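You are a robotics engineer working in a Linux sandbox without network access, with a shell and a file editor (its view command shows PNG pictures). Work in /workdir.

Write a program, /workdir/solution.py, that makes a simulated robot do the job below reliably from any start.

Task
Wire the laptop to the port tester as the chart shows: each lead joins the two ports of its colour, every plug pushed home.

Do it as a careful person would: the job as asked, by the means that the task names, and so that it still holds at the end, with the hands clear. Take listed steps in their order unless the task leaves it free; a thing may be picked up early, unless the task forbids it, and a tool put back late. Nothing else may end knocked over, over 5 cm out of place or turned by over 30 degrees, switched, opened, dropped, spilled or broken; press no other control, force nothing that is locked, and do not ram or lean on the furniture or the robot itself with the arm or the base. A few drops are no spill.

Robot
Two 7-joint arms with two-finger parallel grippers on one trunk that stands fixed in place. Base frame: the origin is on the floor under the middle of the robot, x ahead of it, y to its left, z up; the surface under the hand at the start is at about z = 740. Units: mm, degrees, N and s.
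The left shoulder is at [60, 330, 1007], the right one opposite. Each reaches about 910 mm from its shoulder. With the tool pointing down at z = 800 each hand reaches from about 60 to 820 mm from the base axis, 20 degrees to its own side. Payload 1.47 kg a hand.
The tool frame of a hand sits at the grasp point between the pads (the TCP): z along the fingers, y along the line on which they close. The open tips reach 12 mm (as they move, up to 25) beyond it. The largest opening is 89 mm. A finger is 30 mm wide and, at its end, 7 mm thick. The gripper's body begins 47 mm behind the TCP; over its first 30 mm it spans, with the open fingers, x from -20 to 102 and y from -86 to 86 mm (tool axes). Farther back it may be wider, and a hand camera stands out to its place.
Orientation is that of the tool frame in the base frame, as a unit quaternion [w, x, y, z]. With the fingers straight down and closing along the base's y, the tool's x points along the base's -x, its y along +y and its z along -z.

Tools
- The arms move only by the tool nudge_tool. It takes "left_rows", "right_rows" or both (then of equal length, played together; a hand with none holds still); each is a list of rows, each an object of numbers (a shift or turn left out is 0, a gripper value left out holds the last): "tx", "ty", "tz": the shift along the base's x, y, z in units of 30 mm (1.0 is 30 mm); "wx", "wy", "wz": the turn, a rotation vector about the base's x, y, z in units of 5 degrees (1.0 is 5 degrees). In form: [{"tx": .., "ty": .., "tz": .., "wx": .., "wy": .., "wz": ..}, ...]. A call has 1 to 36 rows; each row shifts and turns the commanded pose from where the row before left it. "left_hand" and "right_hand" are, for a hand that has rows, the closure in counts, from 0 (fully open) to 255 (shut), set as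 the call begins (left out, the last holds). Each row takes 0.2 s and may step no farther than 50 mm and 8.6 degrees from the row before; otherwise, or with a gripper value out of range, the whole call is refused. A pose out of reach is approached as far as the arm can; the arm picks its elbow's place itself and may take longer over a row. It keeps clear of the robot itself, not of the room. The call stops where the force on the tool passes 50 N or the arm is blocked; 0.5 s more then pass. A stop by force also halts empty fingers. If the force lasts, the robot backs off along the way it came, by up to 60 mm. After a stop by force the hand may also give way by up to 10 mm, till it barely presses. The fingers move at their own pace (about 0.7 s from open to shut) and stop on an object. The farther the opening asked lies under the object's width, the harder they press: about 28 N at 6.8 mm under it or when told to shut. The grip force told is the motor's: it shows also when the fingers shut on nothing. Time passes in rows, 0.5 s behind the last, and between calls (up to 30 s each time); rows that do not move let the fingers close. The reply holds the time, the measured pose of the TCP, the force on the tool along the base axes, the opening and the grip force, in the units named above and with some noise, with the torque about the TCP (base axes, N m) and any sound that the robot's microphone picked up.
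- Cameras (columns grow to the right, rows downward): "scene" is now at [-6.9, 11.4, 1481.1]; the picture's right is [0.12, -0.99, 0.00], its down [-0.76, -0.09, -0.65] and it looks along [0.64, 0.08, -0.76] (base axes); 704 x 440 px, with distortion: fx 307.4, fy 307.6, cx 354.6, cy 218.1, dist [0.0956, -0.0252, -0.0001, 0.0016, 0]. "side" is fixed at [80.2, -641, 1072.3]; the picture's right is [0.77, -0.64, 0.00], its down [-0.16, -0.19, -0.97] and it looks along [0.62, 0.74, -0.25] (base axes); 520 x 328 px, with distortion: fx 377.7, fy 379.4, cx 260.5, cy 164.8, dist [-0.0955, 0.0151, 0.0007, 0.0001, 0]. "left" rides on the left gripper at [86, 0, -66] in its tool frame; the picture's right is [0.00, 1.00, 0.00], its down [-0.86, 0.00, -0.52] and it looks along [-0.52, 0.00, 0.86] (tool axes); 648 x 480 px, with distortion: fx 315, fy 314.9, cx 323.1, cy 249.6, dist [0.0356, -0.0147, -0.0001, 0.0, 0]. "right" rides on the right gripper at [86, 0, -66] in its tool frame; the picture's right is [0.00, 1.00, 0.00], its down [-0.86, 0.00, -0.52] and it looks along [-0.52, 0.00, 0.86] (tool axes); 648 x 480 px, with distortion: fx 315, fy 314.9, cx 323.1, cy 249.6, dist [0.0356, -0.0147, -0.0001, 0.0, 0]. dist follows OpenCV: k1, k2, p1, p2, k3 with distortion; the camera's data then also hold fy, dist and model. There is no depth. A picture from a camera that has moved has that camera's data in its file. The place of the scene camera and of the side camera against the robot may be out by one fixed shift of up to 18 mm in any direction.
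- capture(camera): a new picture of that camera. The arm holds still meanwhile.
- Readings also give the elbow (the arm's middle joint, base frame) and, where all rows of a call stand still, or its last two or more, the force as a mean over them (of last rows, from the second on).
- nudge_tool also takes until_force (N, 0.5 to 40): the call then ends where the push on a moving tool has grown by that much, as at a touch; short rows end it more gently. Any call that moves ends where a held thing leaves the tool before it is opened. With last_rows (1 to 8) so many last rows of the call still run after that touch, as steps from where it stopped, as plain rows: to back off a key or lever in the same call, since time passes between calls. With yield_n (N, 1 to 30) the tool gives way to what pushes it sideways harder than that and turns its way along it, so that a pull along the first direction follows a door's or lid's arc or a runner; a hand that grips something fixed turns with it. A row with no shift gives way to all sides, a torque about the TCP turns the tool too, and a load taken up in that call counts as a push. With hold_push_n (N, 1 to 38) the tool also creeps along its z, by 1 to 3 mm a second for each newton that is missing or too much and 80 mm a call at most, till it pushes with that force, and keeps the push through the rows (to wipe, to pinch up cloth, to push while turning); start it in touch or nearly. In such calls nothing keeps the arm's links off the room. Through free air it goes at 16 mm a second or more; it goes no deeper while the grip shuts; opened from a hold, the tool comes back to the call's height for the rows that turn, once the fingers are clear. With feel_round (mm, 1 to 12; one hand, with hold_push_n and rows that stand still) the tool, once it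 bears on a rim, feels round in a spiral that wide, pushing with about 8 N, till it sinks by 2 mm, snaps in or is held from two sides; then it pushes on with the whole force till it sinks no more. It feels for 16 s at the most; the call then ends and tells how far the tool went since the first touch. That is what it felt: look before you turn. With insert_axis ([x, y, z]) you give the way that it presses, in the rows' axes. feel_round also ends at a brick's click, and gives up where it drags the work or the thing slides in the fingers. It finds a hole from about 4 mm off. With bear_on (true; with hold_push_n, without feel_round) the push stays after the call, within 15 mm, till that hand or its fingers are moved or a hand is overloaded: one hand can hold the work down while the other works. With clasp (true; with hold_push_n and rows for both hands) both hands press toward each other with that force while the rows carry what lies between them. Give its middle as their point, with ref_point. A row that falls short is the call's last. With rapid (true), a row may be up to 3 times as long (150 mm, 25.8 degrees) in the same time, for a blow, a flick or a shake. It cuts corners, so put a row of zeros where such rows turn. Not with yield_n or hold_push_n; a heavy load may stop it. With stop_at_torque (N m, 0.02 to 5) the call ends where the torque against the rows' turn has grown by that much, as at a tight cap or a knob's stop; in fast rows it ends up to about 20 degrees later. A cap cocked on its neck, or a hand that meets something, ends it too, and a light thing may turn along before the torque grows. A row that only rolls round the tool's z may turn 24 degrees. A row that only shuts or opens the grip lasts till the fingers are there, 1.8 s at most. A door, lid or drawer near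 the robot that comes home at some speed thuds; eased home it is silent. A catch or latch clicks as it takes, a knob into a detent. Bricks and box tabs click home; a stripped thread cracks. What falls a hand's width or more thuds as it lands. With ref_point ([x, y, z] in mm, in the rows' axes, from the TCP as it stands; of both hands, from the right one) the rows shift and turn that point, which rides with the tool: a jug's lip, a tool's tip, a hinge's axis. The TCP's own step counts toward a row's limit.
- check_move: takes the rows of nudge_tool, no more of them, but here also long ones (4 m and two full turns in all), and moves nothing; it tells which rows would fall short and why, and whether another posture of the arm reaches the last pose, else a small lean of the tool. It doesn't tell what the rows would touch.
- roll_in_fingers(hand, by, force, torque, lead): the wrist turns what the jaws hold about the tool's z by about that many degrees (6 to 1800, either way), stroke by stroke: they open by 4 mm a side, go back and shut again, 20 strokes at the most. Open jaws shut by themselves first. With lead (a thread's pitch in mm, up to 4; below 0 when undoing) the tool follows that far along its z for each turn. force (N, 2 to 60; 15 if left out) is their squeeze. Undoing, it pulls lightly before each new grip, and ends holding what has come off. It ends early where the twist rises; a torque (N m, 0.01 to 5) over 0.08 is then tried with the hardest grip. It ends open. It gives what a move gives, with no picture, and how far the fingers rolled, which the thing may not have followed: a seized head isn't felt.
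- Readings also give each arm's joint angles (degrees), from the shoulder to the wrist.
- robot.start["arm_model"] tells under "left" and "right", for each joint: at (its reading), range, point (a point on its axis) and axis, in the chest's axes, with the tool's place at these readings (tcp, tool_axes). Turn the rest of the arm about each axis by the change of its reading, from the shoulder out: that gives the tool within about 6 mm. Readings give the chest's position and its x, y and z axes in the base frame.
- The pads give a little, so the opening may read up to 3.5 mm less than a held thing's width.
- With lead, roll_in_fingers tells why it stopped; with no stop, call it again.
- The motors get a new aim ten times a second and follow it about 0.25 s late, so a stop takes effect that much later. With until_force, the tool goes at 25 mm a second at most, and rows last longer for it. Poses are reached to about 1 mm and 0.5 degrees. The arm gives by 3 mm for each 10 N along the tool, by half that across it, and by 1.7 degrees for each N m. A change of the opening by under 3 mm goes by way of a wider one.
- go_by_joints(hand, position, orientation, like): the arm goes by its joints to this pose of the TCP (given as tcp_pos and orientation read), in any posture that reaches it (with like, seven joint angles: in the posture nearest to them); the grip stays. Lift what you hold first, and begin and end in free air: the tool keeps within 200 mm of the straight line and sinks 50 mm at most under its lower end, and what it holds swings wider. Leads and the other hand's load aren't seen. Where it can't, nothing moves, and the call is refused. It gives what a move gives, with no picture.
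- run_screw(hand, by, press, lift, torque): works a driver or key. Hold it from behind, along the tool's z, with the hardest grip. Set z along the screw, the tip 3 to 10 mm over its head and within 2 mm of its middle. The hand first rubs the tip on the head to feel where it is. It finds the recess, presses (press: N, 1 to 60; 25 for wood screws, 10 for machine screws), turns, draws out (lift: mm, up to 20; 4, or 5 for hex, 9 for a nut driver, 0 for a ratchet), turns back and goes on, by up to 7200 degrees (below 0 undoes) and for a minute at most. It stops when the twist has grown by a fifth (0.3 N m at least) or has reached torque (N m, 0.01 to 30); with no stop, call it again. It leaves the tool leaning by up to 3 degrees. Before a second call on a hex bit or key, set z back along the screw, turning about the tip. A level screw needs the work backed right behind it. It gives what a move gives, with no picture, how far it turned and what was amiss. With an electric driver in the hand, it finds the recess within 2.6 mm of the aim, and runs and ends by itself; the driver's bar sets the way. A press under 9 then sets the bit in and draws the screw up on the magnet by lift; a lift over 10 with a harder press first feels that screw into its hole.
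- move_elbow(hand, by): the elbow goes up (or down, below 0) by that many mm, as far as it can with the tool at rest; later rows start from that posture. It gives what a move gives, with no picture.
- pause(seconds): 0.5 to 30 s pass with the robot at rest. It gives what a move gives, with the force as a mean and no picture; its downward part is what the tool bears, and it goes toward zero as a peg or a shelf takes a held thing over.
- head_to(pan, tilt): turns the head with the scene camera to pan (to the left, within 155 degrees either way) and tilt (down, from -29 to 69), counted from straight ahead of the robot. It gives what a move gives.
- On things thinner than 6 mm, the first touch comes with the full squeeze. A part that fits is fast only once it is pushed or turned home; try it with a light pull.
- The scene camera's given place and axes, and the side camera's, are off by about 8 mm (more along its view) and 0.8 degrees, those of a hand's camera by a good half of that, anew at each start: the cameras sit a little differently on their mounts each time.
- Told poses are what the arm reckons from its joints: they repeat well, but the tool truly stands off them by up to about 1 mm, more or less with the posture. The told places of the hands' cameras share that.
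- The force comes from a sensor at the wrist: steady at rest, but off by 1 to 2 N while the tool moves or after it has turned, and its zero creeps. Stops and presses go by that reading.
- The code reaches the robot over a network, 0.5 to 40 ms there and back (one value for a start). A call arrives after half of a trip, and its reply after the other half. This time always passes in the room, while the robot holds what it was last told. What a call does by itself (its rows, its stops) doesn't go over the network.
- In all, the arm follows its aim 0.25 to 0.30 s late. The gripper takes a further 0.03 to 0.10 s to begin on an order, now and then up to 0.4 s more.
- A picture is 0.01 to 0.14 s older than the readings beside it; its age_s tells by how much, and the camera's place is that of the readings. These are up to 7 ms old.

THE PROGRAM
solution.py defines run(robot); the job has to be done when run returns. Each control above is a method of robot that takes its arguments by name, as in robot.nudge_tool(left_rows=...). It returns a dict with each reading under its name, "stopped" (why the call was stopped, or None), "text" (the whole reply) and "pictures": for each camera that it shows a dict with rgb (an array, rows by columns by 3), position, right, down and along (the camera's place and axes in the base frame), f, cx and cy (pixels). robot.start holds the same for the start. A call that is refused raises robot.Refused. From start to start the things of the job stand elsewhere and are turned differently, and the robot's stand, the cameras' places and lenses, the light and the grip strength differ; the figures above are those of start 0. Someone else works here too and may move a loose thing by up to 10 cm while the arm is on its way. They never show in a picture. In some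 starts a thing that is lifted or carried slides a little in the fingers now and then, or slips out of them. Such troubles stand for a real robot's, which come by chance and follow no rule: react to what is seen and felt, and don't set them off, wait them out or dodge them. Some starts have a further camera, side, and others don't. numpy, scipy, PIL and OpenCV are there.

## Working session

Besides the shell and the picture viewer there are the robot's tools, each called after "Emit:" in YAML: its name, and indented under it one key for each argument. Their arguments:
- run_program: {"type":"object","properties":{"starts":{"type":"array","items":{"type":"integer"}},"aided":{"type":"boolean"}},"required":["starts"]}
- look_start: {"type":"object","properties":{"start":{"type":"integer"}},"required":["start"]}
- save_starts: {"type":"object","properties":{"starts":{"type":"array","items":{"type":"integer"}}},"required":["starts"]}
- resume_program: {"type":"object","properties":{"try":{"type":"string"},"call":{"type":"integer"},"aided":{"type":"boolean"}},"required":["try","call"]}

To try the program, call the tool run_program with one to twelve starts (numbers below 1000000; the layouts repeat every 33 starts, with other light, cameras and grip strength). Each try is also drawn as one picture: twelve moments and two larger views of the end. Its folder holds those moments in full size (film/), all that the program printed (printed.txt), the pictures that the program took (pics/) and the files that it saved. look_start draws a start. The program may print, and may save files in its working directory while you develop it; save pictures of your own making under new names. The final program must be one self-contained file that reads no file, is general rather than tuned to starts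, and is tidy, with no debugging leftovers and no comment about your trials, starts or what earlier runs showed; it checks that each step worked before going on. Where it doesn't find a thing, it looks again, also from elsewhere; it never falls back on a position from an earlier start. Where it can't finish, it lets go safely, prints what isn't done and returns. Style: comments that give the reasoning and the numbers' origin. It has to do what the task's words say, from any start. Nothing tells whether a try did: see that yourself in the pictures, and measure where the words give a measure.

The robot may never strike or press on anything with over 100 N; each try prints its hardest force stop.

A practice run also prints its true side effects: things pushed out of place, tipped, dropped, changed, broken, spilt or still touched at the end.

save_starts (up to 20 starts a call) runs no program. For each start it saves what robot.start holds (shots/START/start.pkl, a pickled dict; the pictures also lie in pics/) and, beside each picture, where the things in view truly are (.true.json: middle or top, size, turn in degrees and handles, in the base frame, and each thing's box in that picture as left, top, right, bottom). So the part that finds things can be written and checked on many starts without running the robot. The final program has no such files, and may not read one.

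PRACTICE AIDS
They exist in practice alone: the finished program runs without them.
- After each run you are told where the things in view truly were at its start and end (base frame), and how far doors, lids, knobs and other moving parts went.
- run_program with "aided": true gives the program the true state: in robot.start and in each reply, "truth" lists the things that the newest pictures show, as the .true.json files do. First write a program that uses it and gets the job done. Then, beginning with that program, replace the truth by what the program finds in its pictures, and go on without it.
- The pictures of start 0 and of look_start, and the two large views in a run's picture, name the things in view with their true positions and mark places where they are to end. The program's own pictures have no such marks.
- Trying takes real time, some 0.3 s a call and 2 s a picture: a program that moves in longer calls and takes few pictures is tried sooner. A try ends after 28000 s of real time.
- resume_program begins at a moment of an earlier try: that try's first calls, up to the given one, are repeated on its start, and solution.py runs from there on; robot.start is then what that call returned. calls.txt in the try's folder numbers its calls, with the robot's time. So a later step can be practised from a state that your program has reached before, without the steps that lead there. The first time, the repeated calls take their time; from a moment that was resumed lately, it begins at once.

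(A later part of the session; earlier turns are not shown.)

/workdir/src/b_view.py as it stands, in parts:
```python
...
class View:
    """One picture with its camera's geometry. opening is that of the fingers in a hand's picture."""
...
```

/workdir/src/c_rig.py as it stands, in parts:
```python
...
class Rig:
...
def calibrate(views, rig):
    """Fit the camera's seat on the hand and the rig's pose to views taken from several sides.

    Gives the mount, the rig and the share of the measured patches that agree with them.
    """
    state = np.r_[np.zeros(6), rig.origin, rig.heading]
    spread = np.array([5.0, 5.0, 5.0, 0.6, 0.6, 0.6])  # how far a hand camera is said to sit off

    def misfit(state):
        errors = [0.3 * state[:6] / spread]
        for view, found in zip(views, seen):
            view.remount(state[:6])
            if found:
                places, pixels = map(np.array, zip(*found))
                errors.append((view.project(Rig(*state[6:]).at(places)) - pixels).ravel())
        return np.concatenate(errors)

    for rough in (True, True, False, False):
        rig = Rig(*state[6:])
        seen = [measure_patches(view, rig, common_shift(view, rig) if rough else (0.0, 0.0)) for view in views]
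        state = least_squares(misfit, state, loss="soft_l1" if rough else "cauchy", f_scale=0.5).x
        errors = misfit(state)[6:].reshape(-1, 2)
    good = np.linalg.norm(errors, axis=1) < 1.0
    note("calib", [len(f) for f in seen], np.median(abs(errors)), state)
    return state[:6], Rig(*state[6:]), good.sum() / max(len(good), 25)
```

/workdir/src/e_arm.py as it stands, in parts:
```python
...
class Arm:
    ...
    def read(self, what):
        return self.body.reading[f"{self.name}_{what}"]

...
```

Emit:
run_program:
  starts: [0,7,22,32]
  aided: true

```text
start 0: the program ran to its end; ended at 102 s after 66 calls; force stops 0; side effects: none; picture: runs/007_start0/film.png
truly, at the start (base frame, mm): yellow lead middle [595.0, -233.0, 744.0]; yellow plug middle [744.0, -203.0, 747.0], turned -78.0 degrees; yellow plug middle [446.0, -263.0, 746.0], turned -79.0 degrees; blue lead middle [729.0, 453.0, 744.0]; blue plug middle [879.0, 422.0, 746.0], turned -101.0 degrees; blue plug middle [578.0, 482.0, 746.0], turned -101.0 degrees; purple lead middle [605.0, 289.0, 743.0]; purple plug middle [752.0, 256.0, 745.0], turned -102.0 degrees; purple plug middle [456.0, 320.0, 745.0], turned -102.0 degrees; red lead middle [685.0, -280.0, 744.0]; red plug middle [821.0, -215.0, 746.0], turned -64.0 degrees; red plug middle [548.0, -346.0, 745.0], turned -64.0 degrees; white lead middle [729.0, 427.0, 743.0]; white plug middle [869.0, 485.0, 745.0], turned -68.0 degrees; white plug middle [588.0, 373.0, 745.0], turned -68.0 degrees; orange lead middle [685.0, -211.0, 742.0]
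truly, at the end (base frame, mm): yellow lead middle [595.0, -233.0, 744.0]; yellow plug middle [744.0, -203.0, 747.0], turned -78.0 degrees; yellow plug middle [446.0, -263.0, 746.0], turned -79.0 degrees; blue lead middle [729.0, 453.0, 744.0]; blue plug middle [879.0, 422.0, 746.0], turned -101.0 degrees; blue plug middle [578.0, 482.0, 746.0], turned -101.0 degrees; purple lead middle [605.0, 289.0, 743.0]; purple plug middle [752.0, 256.0, 745.0], turned -102.0 degrees; purple plug middle [456.0, 320.0, 745.0], turned -102.0 degrees; red lead middle [685.0, -280.0, 744.0]; red plug middle [821.0, -215.0, 746.0], turned -64.0 degrees; red plug middle [548.0, -346.0, 745.0], turned -64.0 degrees; white lead middle [729.0, 427.0, 743.0]; white plug middle [869.0, 485.0, 745.0], turned -68.0 degrees; white plug middle [588.0, 373.0, 745.0], turned -68.0 degrees; orange lead middle [685.0, -211.0, 742.0]
10. 865.] h0 e [ 0.1 -1.2 -0.3] [-0.1  0.1  0. ] F [-0.1, 0.0, 0.0] w 88.9 [  24   42   10   75   -8   64 -144] 
  pic p020 right off [ 0.32 -0.03  0.79]
    >c45 t70 r85 r [574.  10. 890.] h-70 e [-0.3 -1.2  0.2] [ 0.3 -0.  -0. ] F [-0.2, -2.5, -0.7] w 88.9 [ 33  32   0  86   0  62 -77] 
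  pic p021 right off [0.58 0.22 0.75]
    >c47 t73 r89 r [584.  10. 890.] h-125 e [ 0.  -1.   0.8] [ 0.2 -0.2 -0.3] F [-0.1, -3.7, -0.8] w 88.9 [ 41  34 -11  83   7  63 -26] 
  pic p022 right off [1.12 0.09 0.86]
    >c49 t76 r93 r [584.  10. 890.] h-180 e [ 0.1 -0.6  0.3] [ 0.  -0.1  0.1] F [-0.1, -4.1, -1.1] w 88.9 [ 47  35 -19  82  12  64  26] 
  pic p023 right off [ 1.14 -0.59  0.62]
    >c51 t78 r96 r [574.  10. 850.] h-180 e [-0.1 -1.1  0.7] [-0.   0.2  0.1] F [-0.9, -4.5, -0.1] w 88.9 [ 84  35 -50 121 -16   5  61] 
  pic p024 right off [ 0.86 -0.43  0.95]
  # calib [14, 4, 14, 7, 3, 6, 11] 0.09 [ -0.31  -0.84   4.35  -0.55   0.08   0.14 610.9   38.55 740.56   0.1 ]
  # 1.0
    >c53 t86 r106 r [550.9  18.4 772.6] h0 e [-0.4 -0.   0.4] [-0.1  0.1  0.1] F [0.0, -0.1, 0.0] w 21.6 [   8   45   34   94  -30   51 -127] 
    >c54 t89 r109 r [550.8  18.4 760.7] h0 e [0.2 0.1 4.7] [-0.1  0.1 -0. ] F [-0.3, -0.4, 0.6] w 21.6 [   9   46   33   93  -30   50 -126] stopped in row 12 (right hand): touch
  pic p025 right off [ 0.39 -0.42  0.58]
    >c56 t90 r111 r [551.   18.5 825.4] h0 e [-0.4 -0.9 -0.6] [ 0.  -0.1  0. ] F [-0.1, 0.1, -0.2] w 21.6 [   7   40   36   93  -27   56 -128] 
    >c57 t92 r113 r [ 490.  -191.4  990. ] h-10 e [-0.2  0.   0.2] [ 0.3 -0.1  0.1] F [-0.3, -0.6, -0.5] w 0.0 [ -23   -6   39  118    4   66 -156] 
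  pic p026 right off [ 0.18 -0.22  0.72]
  # yellow plug [ 446. -263.  746.] -169.0
    >c59 t98 r119 r [ 406.7 -270.6  836. ] h-169 e [ 0.1 -0.1 -0.1] [-0.1 -0.  -0.2] F [-0.3, -4.0, -1.5] w 40.0 [-42 -15  54 151  19  40 -16] 
  pic p027 right off [ 1.01 -0.53  0.66]
    >c61 t99 r121 r [ 451.9 -261.9  796. ] h-169 e [ 0.  -0.4  0. ] [-0.1 -0.  -0.1] F [-0.3, -4.1, -1.5] w 40.0 [-49   9  58 143 -15  32  10] 
  pic p028 right off [ 1.39 -0.68  0.47]
  # red plug [ 548. -346.  745.] -154.0
    >c63 t101 r123 r [ 512.  -363.5  835. ] h-154 e [ 0.1 -0.3  0.4] [ 0.  -0.1 -0.2] F [-0.2, -4.0, -1.2] w 40.0 [-59  14  56 130 -18  43 -17] 
  pic p029 right off [ 1.14 -0.12  0.54]
    >c65 t102 r125 r [ 553.4 -343.4  795. ] h-154 e [ 0.2 -0.2 -0.2] [ 0.  -0.1 -0.2] F [-0.3, -3.9, -1.3] w 40.0 [-46  28  46 122 -30  42  -6] 
  pic p030 right off [ 1.15 -0.31  0.63]

start 7: the program ran to its end; ended at 106 s after 66 calls; force stops 0; side effects: none; picture: runs/007_start7/film.png
truly, at the start (base frame, mm): yellow lead middle [691.0, -157.0, 743.0]; yellow plug middle [840.0, -188.0, 746.0], turned -102.0 degrees; yellow plug middle [543.0, -125.0, 746.0], turned -102.0 degrees; blue lead middle [672.0, 479.0, 743.0]; blue plug middle [818.0, 431.0, 746.0], turned -108.0 degrees; blue plug middle [526.0, 525.0, 746.0], turned -108.0 degrees; purple lead middle [662.0, 241.0, 743.0]; purple plug middle [814.0, 250.0, 745.0], turned -86.0 degrees; purple plug middle [512.0, 227.0, 745.0], turned -86.0 degrees; red lead middle [734.0, -362.0, 743.0]; red plug middle [886.0, -367.0, 745.0], turned -92.0 degrees; red plug middle [583.0, -358.0, 745.0], turned -92.0 degrees; white lead middle [625.0, 352.0, 743.0]; white plug middle [776.0, 361.0, 745.0], turned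 -87.0 degrees; white plug middle [474.0, 346.0, 745.0], turned -87.0 degrees; orange lead middle [586.0, -103.0, 743.0]
truly, at the end (base frame, mm): yellow lead middle [691.0, -157.0, 743.0]; yellow plug middle [840.0, -188.0, 746.0], turned -102.0 degrees; yellow plug middle [543.0, -125.0, 746.0], turned -102.0 degrees; blue lead middle [672.0, 479.0, 743.0]; blue plug middle [818.0, 431.0, 746.0], turned -108.0 degrees; blue plug middle [526.0, 525.0, 746.0], turned -108.0 degrees; purple lead middle [662.0, 241.0, 743.0]; purple plug middle [814.0, 250.0, 745.0], turned -86.0 degrees; purple plug middle [512.0, 227.0, 745.0], turned -86.0 degrees; red lead middle [734.0, -362.0, 743.0]; red plug middle [886.0, -367.0, 745.0], turned -92.0 degrees; red plug middle [583.0, -358.0, 745.0], turned -92.0 degrees; white lead middle [625.0, 352.0, 743.0]; white plug middle [776.0, 361.0, 745.0], turned -87.0 degrees; white plug middle [474.0, 346.0, 745.0], turned -87.0 degrees; orange lead middle [586.0, -103.0, 743.0]
ht off [-1.39 -0.    0.8 ]
    >c43 t68 r84 r [622.  26. 865.] h0 e [-0.3 -0.2  0.1] [ 0.1  0.  -0.1] F [0.0, -0.3, -0.3] w 88.8 [  28   45    7   69   -6   66 -145] 
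  pic p020 right off [-1.27  0.44  0.63]
    >c45 t72 r89 r [582.  26. 890.] h-70 e [ 0.2 -0.2 -0.4] [ 0.  0. -0.] F [-0.3, 0.6, 0.1] w 88.8 [ 38  36  -6  80   4  64 -78] 
  pic p021 right off [-0.99  0.43  0.81]
    >c47 t75 r92 r [592.  26. 890.] h-125 e [-0.1  0.2 -0.2] [ 0.1  0.1 -0.3] F [-0.4, 0.8, 0.1] w 88.8 [ 45  39 -16  77  11  66 -27] 
  pic p022 right off [-0.74  0.9   0.74]
    >c49 t77 r96 r [592.  26. 890.] h-180 e [ 0.4  0.4 -0.7] [-0.1  0.1 -0.3] F [-0.5, 1.2, 0.3] w 88.8 [ 51  40 -25  76  17  68  25] 
  pic p023 right off [-0.45  0.43  0.68]
    >c51 t80 r99 r [582.  26. 850.] h-180 e [-0.6  0.7 -0.4] [-0.   0.1 -0. ] F [-0.5, 0.9, 0.1] w 88.8 [ 86  39 -51 118  -1   7  51] 
  pic p024 right off [-0.7   0.03  0.79]
  # calib [14, 4, 15, 9, 4, 6, 3] 0.08 [ -0.64   5.39 -18.61   0.01   0.06  -0.11 608.65  39.2  757.43   0.26]
  # 0.96
    >c53 t88 r110 r [548.7  18.9 789.4] h0 e [-0.4 -0.5  0.5] [-0.1  0.1  0. ] F [-0.4, -0.1, -0.1] w 21.6 [  15   40   25   94  -21   50 -132] 
    >c54 t91 r113 r [548.6  18.8 777.5] h0 e [-0.3 -0.7  0.5] [-0.2  0.1 -0.1] F [0.1, -0.1, 0.0] w 21.6 [  15   41   24   94  -21   49 -131] 
  pic p025 right off [-1.34  0.02  0.82]
    >c56 t92 r115 r [548.5  18.6 837.7] h-0 e [-0.2  0.2 -0.3] [-0.   0.1 -0.1] F [-0.1, -0.1, -0.3] w 21.6 [  14   36   27   93  -19   56 -133] 
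    >c57 t95 r117 r [ 490.  -190.8  990. ] h-10 e [-0.7 -0.5  0.5] [ 0.3 -0.3  0. ] F [-0.1, 0.0, 0.0] w 0.0 [  -8   -5   25  118    3   66 -154] 
  pic p026 right off [-1.12  0.13  0.11]
  # yellow plug [ 543. -125.  746.] -192.0
    >c59 t101 r123 r [ 503.9 -116.7  836. ] h-192 e [ 0.2 -0.4 -0.7] [0.  0.1 0.1] F [-0.1, 1.1, 0.3] w 40.0 [  8  15  18 122  -7  44  42] 
  pic p027 right off [-0.25 -0.03  0.73]
    >c61 t102 r125 r [ 548.9 -126.2  796. ] h-192 e [ 0.  -0.7 -0.4] [0.  0.1 0.1] F [-0.2, 1.0, 0.1] w 40.0 [  8  26  16 114 -10  42  42] 
  pic p028 right off [-0.26  0.14  0.73]
  # red plug [ 583. -358.  745.] -182.0
    >c63 t104 r128 r [ 543.  -356.6  835. ] h-182 e [ 0.3 -0.6  0.1] [-0.  -0.1 -0.4] F [-0.2, 1.2, 0.4] w 40.0 [-14  14  11 124  -4  43   2] 
  pic p029 right off [-0.44  0.38  0.69]
    >c65 t106 r130 r [ 589.  -358.2  795. ] h-182 e [ 0.2 -0.7  0.3] [0.  0.  0.1] F [0.1, 1.0, 0.6] w 40.0 [-13  25  10 114  -6  41   3] 
  pic p030 right off [-0.44  0.24  0.39]

start 22: the program ran to its end; ended at 102 s after 66 calls; force stops 0; side effects: none; picture: runs/007_start22/film.png
truly, at the start (base frame, mm): yellow lead middle [685.0, -405.0, 743.0]; yellow plug middle [827.0, -460.0, 746.0], turned -113.0 degrees; yellow plug middle [547.0, -342.0, 746.0], turned -120.0 degrees; blue lead middle [629.0, 241.0, 743.0]; blue plug middle [781.0, 266.0, 746.0], turned -80.0 degrees; blue plug middle [479.0, 213.0, 746.0], turned -80.0 degrees; purple lead middle [615.0, 39.0, 743.0]; purple plug middle [766.0, 48.0, 745.0], turned -86.0 degrees; purple plug middle [464.0, 26.0, 745.0], turned -86.0 degrees; red lead middle [703.0, -546.0, 743.0]; red plug middle [848.0, -590.0, 745.0], turned -107.0 degrees; red plug middle [558.0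, -503.0, 745.0], turned -107.0 degrees; white lead middle [682.0, 145.0, 743.0]; white plug middle [833.0, 140.0, 745.0], turned -92.0 degrees; white plug middle [531.0, 153.0, 745.0], turned -92.0 degrees; orange lead middle [605.0, -437.0, 744.0]
truly, at the end (base frame, mm): yellow lead middle [685.0, -405.0, 743.0]; yellow plug middle [827.0, -460.0, 746.0], turned -113.0 degrees; yellow plug middle [547.0, -342.0, 746.0], turned -120.0 degrees; blue lead middle [629.0, 241.0, 743.0]; blue plug middle [781.0, 266.0, 746.0], turned -80.0 degrees; blue plug middle [479.0, 213.0, 746.0], turned -80.0 degrees; purple lead middle [615.0, 39.0, 743.0]; purple plug middle [766.0, 48.0, 745.0], turned -86.0 degrees; purple plug middle [464.0, 26.0, 745.0], turned -86.0 degrees; red lead middle [703.0, -546.0, 743.0]; red plug middle [848.0, -590.0, 745.0], turned -107.0 degrees; red plug middle [558.0, -503.0, 745.0], turned -107.0 degrees; white lead middle [682.0, 145.0, 743.0]; white plug middle [833.0, 140.0, 745.0], turned -92.0 degrees; white plug middle [531.0, 153.0, 745.0], turned -92.0 degrees; orange lead middle [605.0, -437.0, 744.0]
-238.  865.] h0 e [ 0.2  0.2 -0.4] [0.1 0.1 0.1] F [-0.3, 0.1, 0.0] w 88.9 [  11   24   -2  102    1   54 -172] 
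  pic p020 right off [-1.17 -0.69  0.61]
    >c45 t68 r81 r [ 578. -238.  890.] h-70 e [0.7 0.1 0.2] [-0.  -0.3 -0.2] F [-1.3, -0.8, -1.6] w 88.9 [  20   15  -11  111    3   54 -102] 
  pic p021 right off [-0.64 -0.04  0.75]
    >c47 t70 r84 r [ 588. -238.  890.] h-125 e [ 0.4 -0.4  0.3] [ 0.   0.  -0.1] F [-1.5, -1.0, -2.1] w 88.9 [ 28  18 -20 108   7  55 -50] 
  pic p022 right off [-0.33 -0.07  0.88]
    >c49 t73 r88 r [ 588. -238.  890.] h-180 e [ 0.5 -0.5  0.6] [ 0.  -0.1 -0.1] F [-1.4, -1.3, -2.6] w 88.9 [ 34  19 -26 108  10  55   3] 
  pic p023 right off [-0.21 -0.66  0.79]
    >c51 t75 r92 r [ 578. -238.  850.] h-180 e [ 0.2 -0.7  0.2] [0.1 0.4 0. ] F [-3.8, -1.8, -0.9] w 88.9 [ 58  17 -48 146 -12 -17  28] 
  pic p024 right off [-0.47 -0.29  1.02]
  # calib [16, 4, 14, 6, 4, 6, 4] 0.1 [  -0.3     4.67  -10.72   -0.15   -0.19    0.22  608.42 -210.45  749.51    0.06]
  # 0.93
    >c53 t85 r104 r [ 548.4 -230.5  781.5] h-0 e [-0.3  0.1  0.9] [ 0.2  0.1 -0.2] F [0.1, 0.0, -0.1] w 21.6 [ -52   54   72  117  -62   61 -128] 
    >c54 t88 r106 r [ 548.4 -230.5  769.7] h-0 e [0.  0.4 1.1] [ 0.2  0.1 -0.3] F [-0.1, 0.2, -0.2] w 21.6 [ -52   55   70  117  -63   60 -128] 
  pic p025 right off [-0.96 -0.29  0.69]
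    >c56 t88 r108 r [ 548.4 -230.4  830. ] h-0 e [-0.1 -0.5  0.7] [ 0.1 -0.1 -0.2] F [0.3, -0.5, 0.4] w 21.6 [ -56   51   78  116  -57   65 -131] 
    >c57 t91 r110 r [ 490.  -440.4  990. ] h-10 e [-0.4  0.5  1.2] [-0.  -0.1  0.4] F [0.3, 0.0, -0.4] w 0.0 [ -99   48  108  116  -46   85 -149] 
  pic p026 right off [-1.39 -0.37  0.55]
  # yellow plug [ 547. -342.  746.] -210.0
    >c59 t97 r116 r [ 512.4 -322.   836. ] h-210 e [ 0.3  0.8 -0.8] [ 0.2  0.2 -0.3] F [-1.5, -1.3, -2.3] w 40.0 [-55  15  57 130 -18  43  44] 
  pic p027 right off [-0.45 -0.51  0.93]
    >c61 t98 r118 r [ 552.2 -345.   796. ] h-210 e [ 0.7  0.1 -0.5] [ 0.2  0.2 -0.1] F [-1.4, -1.1, -2.3] w 40.0 [-47  28  47 122 -30  43  50] 
  pic p028 right off [-0.42 -0.54  0.58]
  # red plug [ 558. -503.  745.] -197.0
    >c63 t100 r120 r [ 519.7 -491.3  835. ] h-197 e [-0.   0.3  0.4] [ 0.2 -0.1 -0. ] F [-1.8, -1.4, -2.5] w 40.0 [-70  22  53 122 -24  46  15] 
  pic p029 right off [-0.16 -0.42  0.75]
    >c65 t102 r122 r [ 563.7 -504.8  795. ] h-197 e [-0.5  0.1  0. ] [ 0.1 -0.1 -0. ] F [-2.0, -1.2, -2.1] w 40.0 [-60  34  44 112 -32  47  20] 
  pic p030 right off [-0.08 -0.7   0.46]

start 32: the program ran to its end; ended at 109 s after 66 calls; force stops 0; side effects: none; picture: runs/007_start32/film.png
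truly, at the start (base frame, mm): yellow lead middle [761.0, -351.0, 747.0]; yellow plug middle [908.0, -383.0, 746.0], turned -102.0 degrees; yellow plug middle [612.0, -346.0, 746.0], turned -83.0 degrees; blue lead middle [755.0, 283.0, 743.0]; blue plug middle [901.0, 239.0, 746.0], turned -100.0 degrees; blue plug middle [613.0, 341.0, 746.0], turned -115.0 degrees; purple lead middle [636.0, 105.0, 743.0]; purple plug middle [784.0, 136.0, 745.0], turned -77.0 degrees; purple plug middle [488.0, 69.0, 745.0], turned -76.0 degrees; red lead middle [684.0, -387.0, 743.0]; red plug middle [831.0, -348.0, 745.0], turned -72.0 degrees; red plug middle [535.0, -411.0, 745.0], turned -82.0 degrees; white lead middle [630.0, 284.0, 743.0]; white plug middle [775.0, 239.0, 745.0], turned -106.0 degrees; white plug middle [488.0, 336.0, 745.0], turned -111.0 degrees; orange lead middle [599.0, -294.0, 743.0]
truly, at the end (base frame, mm): yellow lead middle [761.0, -351.0, 747.0]; yellow plug middle [908.0, -383.0, 746.0], turned -102.0 degrees; yellow plug middle [612.0, -346.0, 746.0], turned -83.0 degrees; blue lead middle [755.0, 283.0, 743.0]; blue plug middle [901.0, 239.0, 746.0], turned -100.0 degrees; blue plug middle [613.0, 341.0, 746.0], turned -115.0 degrees; purple lead middle [636.0, 105.0, 743.0]; purple plug middle [784.0, 136.0, 745.0], turned -77.0 degrees; purple plug middle [488.0, 69.0, 745.0], turned -76.0 degrees; red lead middle [684.0, -387.0, 743.0]; red plug middle [831.0, -348.0, 745.0], turned -72.0 degrees; red plug middle [535.0, -411.0, 745.0], turned -82.0 degrees; white lead middle [630.0, 284.0, 743.0]; white plug middle [775.0, 239.0, 745.0], turned -106.0 degrees; white plug middle [488.0, 336.0, 745.0], turned -111.0 degrees; orange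 lead middle [599.0, -294.0, 743.0]
 -0.6  0. ] [ 0.1  0.1 -0.1] F [0.0, -0.6, -0.2] w 88.8 [  15   30    4   94   -2   57 -160] 
  pic p020 right off [0.3  0.54 0.77]
    >c45 t76 r94 r [ 583.1 -143.5  890. ] h-70 e [-0.5 -0.2  0.1] [ 0.1 -0.1  0.1] F [-0.1, -0.5, -0.3] w 88.8 [ 24  20  -5 104   2  56 -92] 
  pic p021 right off [0.07 0.9  0.56]
    >c47 t79 r97 r [ 593.1 -143.   890. ] h-125 e [-0.7  0.4  0.2] [ 0.4 -0.  -0.2] F [-0.3, -0.4, -0.4] w 88.8 [ 32  23 -15 101   7  57 -40] 
  pic p022 right off [0.61 1.02 0.64]
    >c49 t82 r101 r [ 593.1 -143.   890. ] h-180 e [0.1 0.3 0.1] [0.2 0.  0.3] F [-0.2, -0.2, -0.8] w 88.8 [ 38  24 -22 101  10  58  12] 
  pic p023 right off [0.59 0.43 0.49]
    >c51 t84 r103 r [ 583.1 -143.5  850. ] h-180 e [-0.3 -0.3 -0.2] [0.2 0.2 0.2] F [-0.3, -0.2, -0.2] w 88.8 [ 75  25 -56 138 -16 -10  46] 
  pic p024 right off [0.54 0.55 1.03]
  # calib [15, 3, 12, 7, 4, 6, 11] 0.14 [   2.16    2.28    0.22    0.44    0.11    0.52  611.35 -109.97  740.27   -0.05]
  # 1.0
    >c53 t93 r115 r [ 551.3 -129.9  772.3] h-0 e [0.9 0.8 0.7] [ 0.   0.2 -0.1] F [0.1, -0.5, 0.1] w 21.6 [ -25   43   52  111  -45   50 -128] 
    >c54 t95 r117 r [ 551.5 -129.7  760.5] h-0 e [0.3 0.6 5.4] [-0.   0.2 -0.2] F [-0.3, 0.0, 0.3] w 21.6 [ -24   43   52  111  -45   49 -128] stopped in row 11 (right hand): touch
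  pic p025 right off [0.03 0.95 0.68]
    >c56 t96 r118 r [ 551.8 -129.1  825.9] h-0 e [-0.5 -0.4  0.1] [-0. -0.  0.] F [0.0, 0.3, 0.1] w 21.6 [ -29   37   58  111  -39   54 -132] 
    >c57 t99 r120 r [ 490. -340.  990.] h-10 e [-0.5  0.4 -0.2] [ 0.1 -0.2  0.2] F [-0.2, 0.8, -0.6] w 0.0 [-104   26  113  121  -26   71 -151] 
  pic p026 right off [0.11 0.6  0.77]
  # yellow plug [ 612. -346.  746.] -173.0
    >c59 t104 r126 r [ 572.3 -350.9  836. ] h-173 e [ 0.6 -0.4 -1.2] [ 0.1 -0.1  0.2] F [-0.2, 0.2, -0.7] w 40.0 [-121  -43  110  114   48   60  -42] 
  pic p027 right off [0.79 0.96 0.63]
    >c61 t106 r128 r [ 618.  -345.3  796. ] h-173 e [ 0.1 -0.  -0.8] [0.1 0.4 0.2] F [-0.5, 0.0, -0.6] w 40.0 [-131  -51  118  103   52   60  -41] 
  pic p028 right off [0.91 0.72 0.54]
  # red plug [ 535. -411.  745.] -172.0
    >c63 t107 r130 r [ 495.4 -416.6  835. ] h-172 e [ 0.3  0.3 -0.6] [ 0.1  0.2 -0.2] F [-0.3, 0.3, -0.6] w 40.0 [-115  -35  100  130   44   53  -51] 
  pic p029 right off [0.76 0.6  0.26]
    >c65 t109 r132 r [ 540.9 -410.2  795. ] h-172 e [ 0.7  0.3 -0.5] [0.1 0.2 0.3] F [-0.5, 0.1, -0.8] w 40.0 [-128  -42  114  120   50   53  -52] 
  pic p030 right off [0.98 0.63 0.68]
```

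```bash
cd /workdir/runs; for d in $(ls -d * | tail -4); do echo $d; grep -E "#|touch|Err" $d/printed.txt | cut -c1-220; tail -2 $d/printed.txt | head -1 | cut -c1-40; done
```

```text
007_start0
  # unwind left [ 0.6 -0.1 -0.6] [16.4, -9.9, -2.6, 122.1, -0.4, 68.0, -166.1] None
  # unwind right [ 0.4  1.3 -0.2] [18.3, -10.1, -4.2, 122.3, -0.8, 67.7, -165.5] None
  # [1.04 1.02 0.94] [616.  26. 740.] 12.82
  # [1.07 1.01 0.92] [604.  30. 740.] 11.23
  # calib [15, 4, 15, 9, 2, 6, 1] 0.1 [  1.88  -0.2   -9.64  -0.24   0.37   0.35 610.6   39.19 750.39   0.09]
  # 0.98
  # blue plug [578. 482. 746.] 169.0
  # purple plug [456. 320. 745.] 168.0
  # white plug [588. 373. 745.] 202.0
  # calib [14, 4, 14, 7, 3, 6, 11] 0.09 [ -0.31  -0.84   4.35  -0.55   0.08   0.14 610.9   38.55 740.56   0.1 ]
  # 1.0
    >c54 t89 r109 r [550.8  18.4 760.7] h0 e [0.2 0.1 4.7] [-0.1  0.1 -0. ] F [-0.3, -0.4, 0.6] w 21.6 [   9   46   33   93  -30   50 -126] stopped in row 12 (right hand): touch
  # yellow plug [ 446. -263.  746.] -169.0
  # red plug [ 548. -346.  745.] -154.0
    >c65 t102 r125 r [ 553.4 -343.4  795
007_start22
  # unwind left [ 0.  -0.2 -0.1] [34.9, -10.9, -19.7, 122.5, -4.0, 67.9, -163.0] None
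  # unwind right [-0.1  0.1  0.3] [16.4, -10.2, -2.5, 122.4, -0.5, 67.9, -166.0] None
  # [0.97 1.03 1.  ] [ 604. -210.  740.] 6.12
  # [0.99 1.02 0.99] [ 608. -218.  740.] 15.32
  # calib [12, 2, 7, 5, 2, 3, 7] 0.16 [  -2.81    2.93   -2.22    0.2    -0.19    0.11  610.09 -211.75  738.85   -0.24]
  # 0.97
    >c21 t37 r43 l [550.7 -81.3 758.8] h0 e [0.6 0.3 6.5] [0.  0.2 0.1] F [-0.2, 0.1, 0.4] w 21.6 [  34   47    8   82   -7   51 -136] stopped in row 9 (left hand): touch
  # blue plug [479. 213. 746.] 190.0
  # purple plug [464.  26. 745.] 184.0
  # white plug [531. 153. 745.] 178.0
  # calib [16, 4, 14, 6, 4, 6, 4] 0.1 [  -0.3     4.67  -10.72   -0.15   -0.19    0.22  608.42 -210.45  749.51    0.06]
  # 0.93
  # yellow plug [ 547. -342.  746.] -210.0
  # red plug [ 558. -503.  745.] -197.0
    >c65 t102 r122 r [ 563.7 -504.8  795
007_start32
  # unwind left [ 0.2 -0.5 -0.1] [17.0, -10.1, -3.1, 122.3, -0.4, 67.9, -166.0] None
  # unwind right [0.  0.3 0. ] [15.4, -10.2, -1.5, 122.4, -0.5, 67.8, -165.8] None
  # [1.08 1.03 0.9 ] [608. -98. 740.] 7.56
  # [1.14 1.01 0.85] [ 612. -122.  740.] 14.01
  # calib [13, 4, 14, 7, 3, 6, 11] 0.17 [  -3.44   -0.57    4.22    0.14   -0.32   -0.05  609.06 -111.03  738.97   -0.12]
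  # 1.0
    >c21 t46 r54 l [549.2 -90.9 758.9] h0 e [ 0.3 -0.   6.2] [ 0.1 -0.   0.2] F [0.0, -0.1, 0.4] w 21.6 [  24   51   24   79  -23   54 -127] stopped in row 9 (left hand): touch
  # blue plug [613. 341. 746.] 155.0
  # purple plug [488.  69. 745.] 194.0
  # white plug [488. 336. 745.] 159.0
  # calib [15, 3, 12, 7, 4, 6, 11] 0.14 [   2.16    2.28    0.22    0.44    0.11    0.52  611.35 -109.97  740.27   -0.05]
  # 1.0
    >c54 t95 r117 r [ 551.5 -129.7  760.5] h-0 e [0.3 0.6 5.4] [-0.   0.2 -0.2] F [-0.3, 0.0, 0.3] w 21.6 [ -24   43   52  111  -45   49 -128] stopped in row 11 (right hand): touch
  # yellow plug [ 612. -346.  746.] -173.0
  # red plug [ 535. -411.  745.] -172.0
    >c65 t109 r132 r [ 540.9 -410.2  795
007_start7
  # unwind left [-0.1 -0.1  0.2] [13.9, -10.4, -0.2, 122.6, 0.0, 67.6, -166.1] None
  # unwind right [ 0.1 -0.3  0.1] [24.9, -10.4, -10.5, 122.4, -2.0, 67.8, -164.7] None
  # [1.07 1.02 0.91] [608.  30. 740.] 14.92
  # [1.05 1.03 0.92] [612.  46. 740.] 10.56
  # calib [15, 2, 14, 8, 4, 7, 13] 0.11 [ -4.02   1.52   4.12  -0.38   0.     0.04 610.01  37.58 739.64  -0.05]
  # 1.0
    >c21 t40 r48 l [549.8  57.5 759.6] h-0 e [-0.5  0.   6.1] [0.1 0.  0. ] F [0.0, 0.0, 0.1] w 21.6 [  -3   40   36  105  -32   46 -130] stopped in row 9 (left hand): touch
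  # blue plug [526. 525. 746.] 162.0
  # purple plug [512. 227. 745.] 184.0
  # white plug [474. 346. 745.] 183.0
  # calib [14, 4, 15, 9, 4, 6, 3] 0.08 [ -0.64   5.39 -18.61   0.01   0.06  -0.11 608.65  39.2  757.43   0.26]
  # 0.96
  # yellow plug [ 543. -125.  746.] -192.0
  # red plug [ 583. -358.  745.] -182.0
    >c65 t106 r130 r [ 589.  -358.2  795
```

```bash
cd /workdir; python3 - <<'E'
import re
s=open('src/c_rig.py').read()
s=s.replace("errors = [0.3 * state[:6] / spread]","errors = [0.3 * state[:6] / spread, [10 * (state[8] - table)]]").replace("errors = misfit(state)[6:]","errors = misfit(state)[7:]").replace("    spread =","    table = rig.origin[2]\n    spread =")
open('src/c_rig.py','w').write(s)
E
cat > dev/lib.py <<'E'
import glob,pickle,sys,os
for _f in sorted(glob.glob('/workdir/src/[a-y]*.py')): exec(compile(open(_f).read(),_f,'exec'))
np.set_printoptions(suppress=True, precision=2, linewidth=200)
def note(*a): print('  #',*[round(float(x),2) if isinstance(x,(float,np.floating)) else x for x in a])
def P(run,i): return pickle.load(open(f'/workdir/runs/{run}/p{i:03d}.pkl','rb'))
E
cat > dev/t1.py <<'E'
exec(open('/workdir/dev/lib.py').read())
for s in(0,7,22,32):
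  for ids in (range(3,9),None):
    run=f'007_start{s}'
    if ids is None: ids=range(18,24)
    for mode in(0,1):
        vs=[]
        for i in ids:
            p=P(run,i); v=View(p,None,p['cast'],p['opening'])
            if mode: v=View(dict(p,position=p['position']+p['tcp']-v.tcp),None,p['cast'],p['opening'])
            vs.append(v)
        print(s,p['arm'],mode,end=''); m,r,q=calibrate(vs,Rig(*p['rig']))
        if mode: pickle.dump((m,r.origin,r.heading),open(f'/workdir/runs/{run}/cal_{p["arm"]}.pk','wb'))
E
python3 dev/t1.py
```

```text
0 left 0  # calib [15, 4, 15, 9, 2, 6] 0.1 [  1.83  -5.52  -0.76  -0.22   0.38   0.34 610.63  39.16 740.     0.09]
0 left 1  # calib [15, 4, 15, 9, 3, 6] 0.11 [  1.39  -6.5   -0.53  -0.28   0.58   0.11 610.17  38.32 740.     0.37]
0 right 0  # calib [14, 4, 14, 7, 3, 6] 0.09 [ -0.29  -1.     4.76  -0.51   0.07   0.13 610.92  38.56 740.     0.1 ]
0 right 1  # calib [14, 4, 14, 7, 3, 6] 0.12 [ -0.02  -1.54   4.01  -0.67   0.02   0.35 610.3   38.78 740.    -0.14]
7 left 0  # calib [15, 2, 14, 8, 4, 7] 0.09 [ -4.17   1.68   3.82  -0.38   0.05   0.01 610.02  37.6  740.    -0.02]
7 left 1  # calib [15, 2, 14, 8, 4, 7] 0.09 [ -3.82   1.04   4.27  -0.41  -0.06   0.07 610.13  38.74 740.    -0.11]
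7 right 0  # calib [14, 4, 16, 9, 4, 6] 0.08 [ -0.7   -3.48  -3.71   0.06   0.07  -0.12 608.64  39.21 740.     0.26]
7 right 1  # calib [15, 4, 16, 8, 4, 6] 0.08 [ -0.8   -3.94  -4.48  -0.09   0.06   0.11 609.54  38.75 740.     0.01]
22 left 0  # calib [12, 2, 7, 5, 2, 3] 0.13 [  -3.04    3.59   -3.17    0.22   -0.07   -0.17  610.9  -211.6   740.      0.14]
22 left 1  # calib [12, 2, 7, 5, 2, 3] 0.13 [  -3.3     3.     -3.16    0.19    0.02   -0.29  610.93 -210.77  740.      0.28]
22 right 0  # calib [16, 4, 14, 6, 4, 6] 0.08 [  -0.29   -0.26   -2.57   -0.15   -0.19    0.22  608.42 -210.43  740.      0.07]
22 right 1  # calib [16, 4, 14, 6, 4, 6] 0.1 [  -0.65   -0.36   -3.4    -0.16   -0.05   -0.04  608.93 -209.75  740.      0.37]
32 left 0  # calib [13, 4, 14, 7, 3, 6] 0.13 [  -3.35    0.01    3.33    0.16   -0.39    0.13  608.94 -111.14  740.     -0.34]
32 left 1  # calib [13, 4, 14, 7, 3, 6] 0.13 [  -3.89   -0.77    3.62    0.08   -0.2     0.02  609.61 -111.4   740.     -0.2 ]
32 right 0  # calib [15, 3, 12, 7, 4, 6] 0.11 [   2.34    2.21    0.29    0.45    0.08    0.46  611.36 -109.91  740.      0.  ]
32 right 1  # calib [15, 3, 12, 7, 4, 6] 0.13 [   1.88    2.64   -0.29    0.55    0.21    0.4   610.89 -110.49  740.      0.08]
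```

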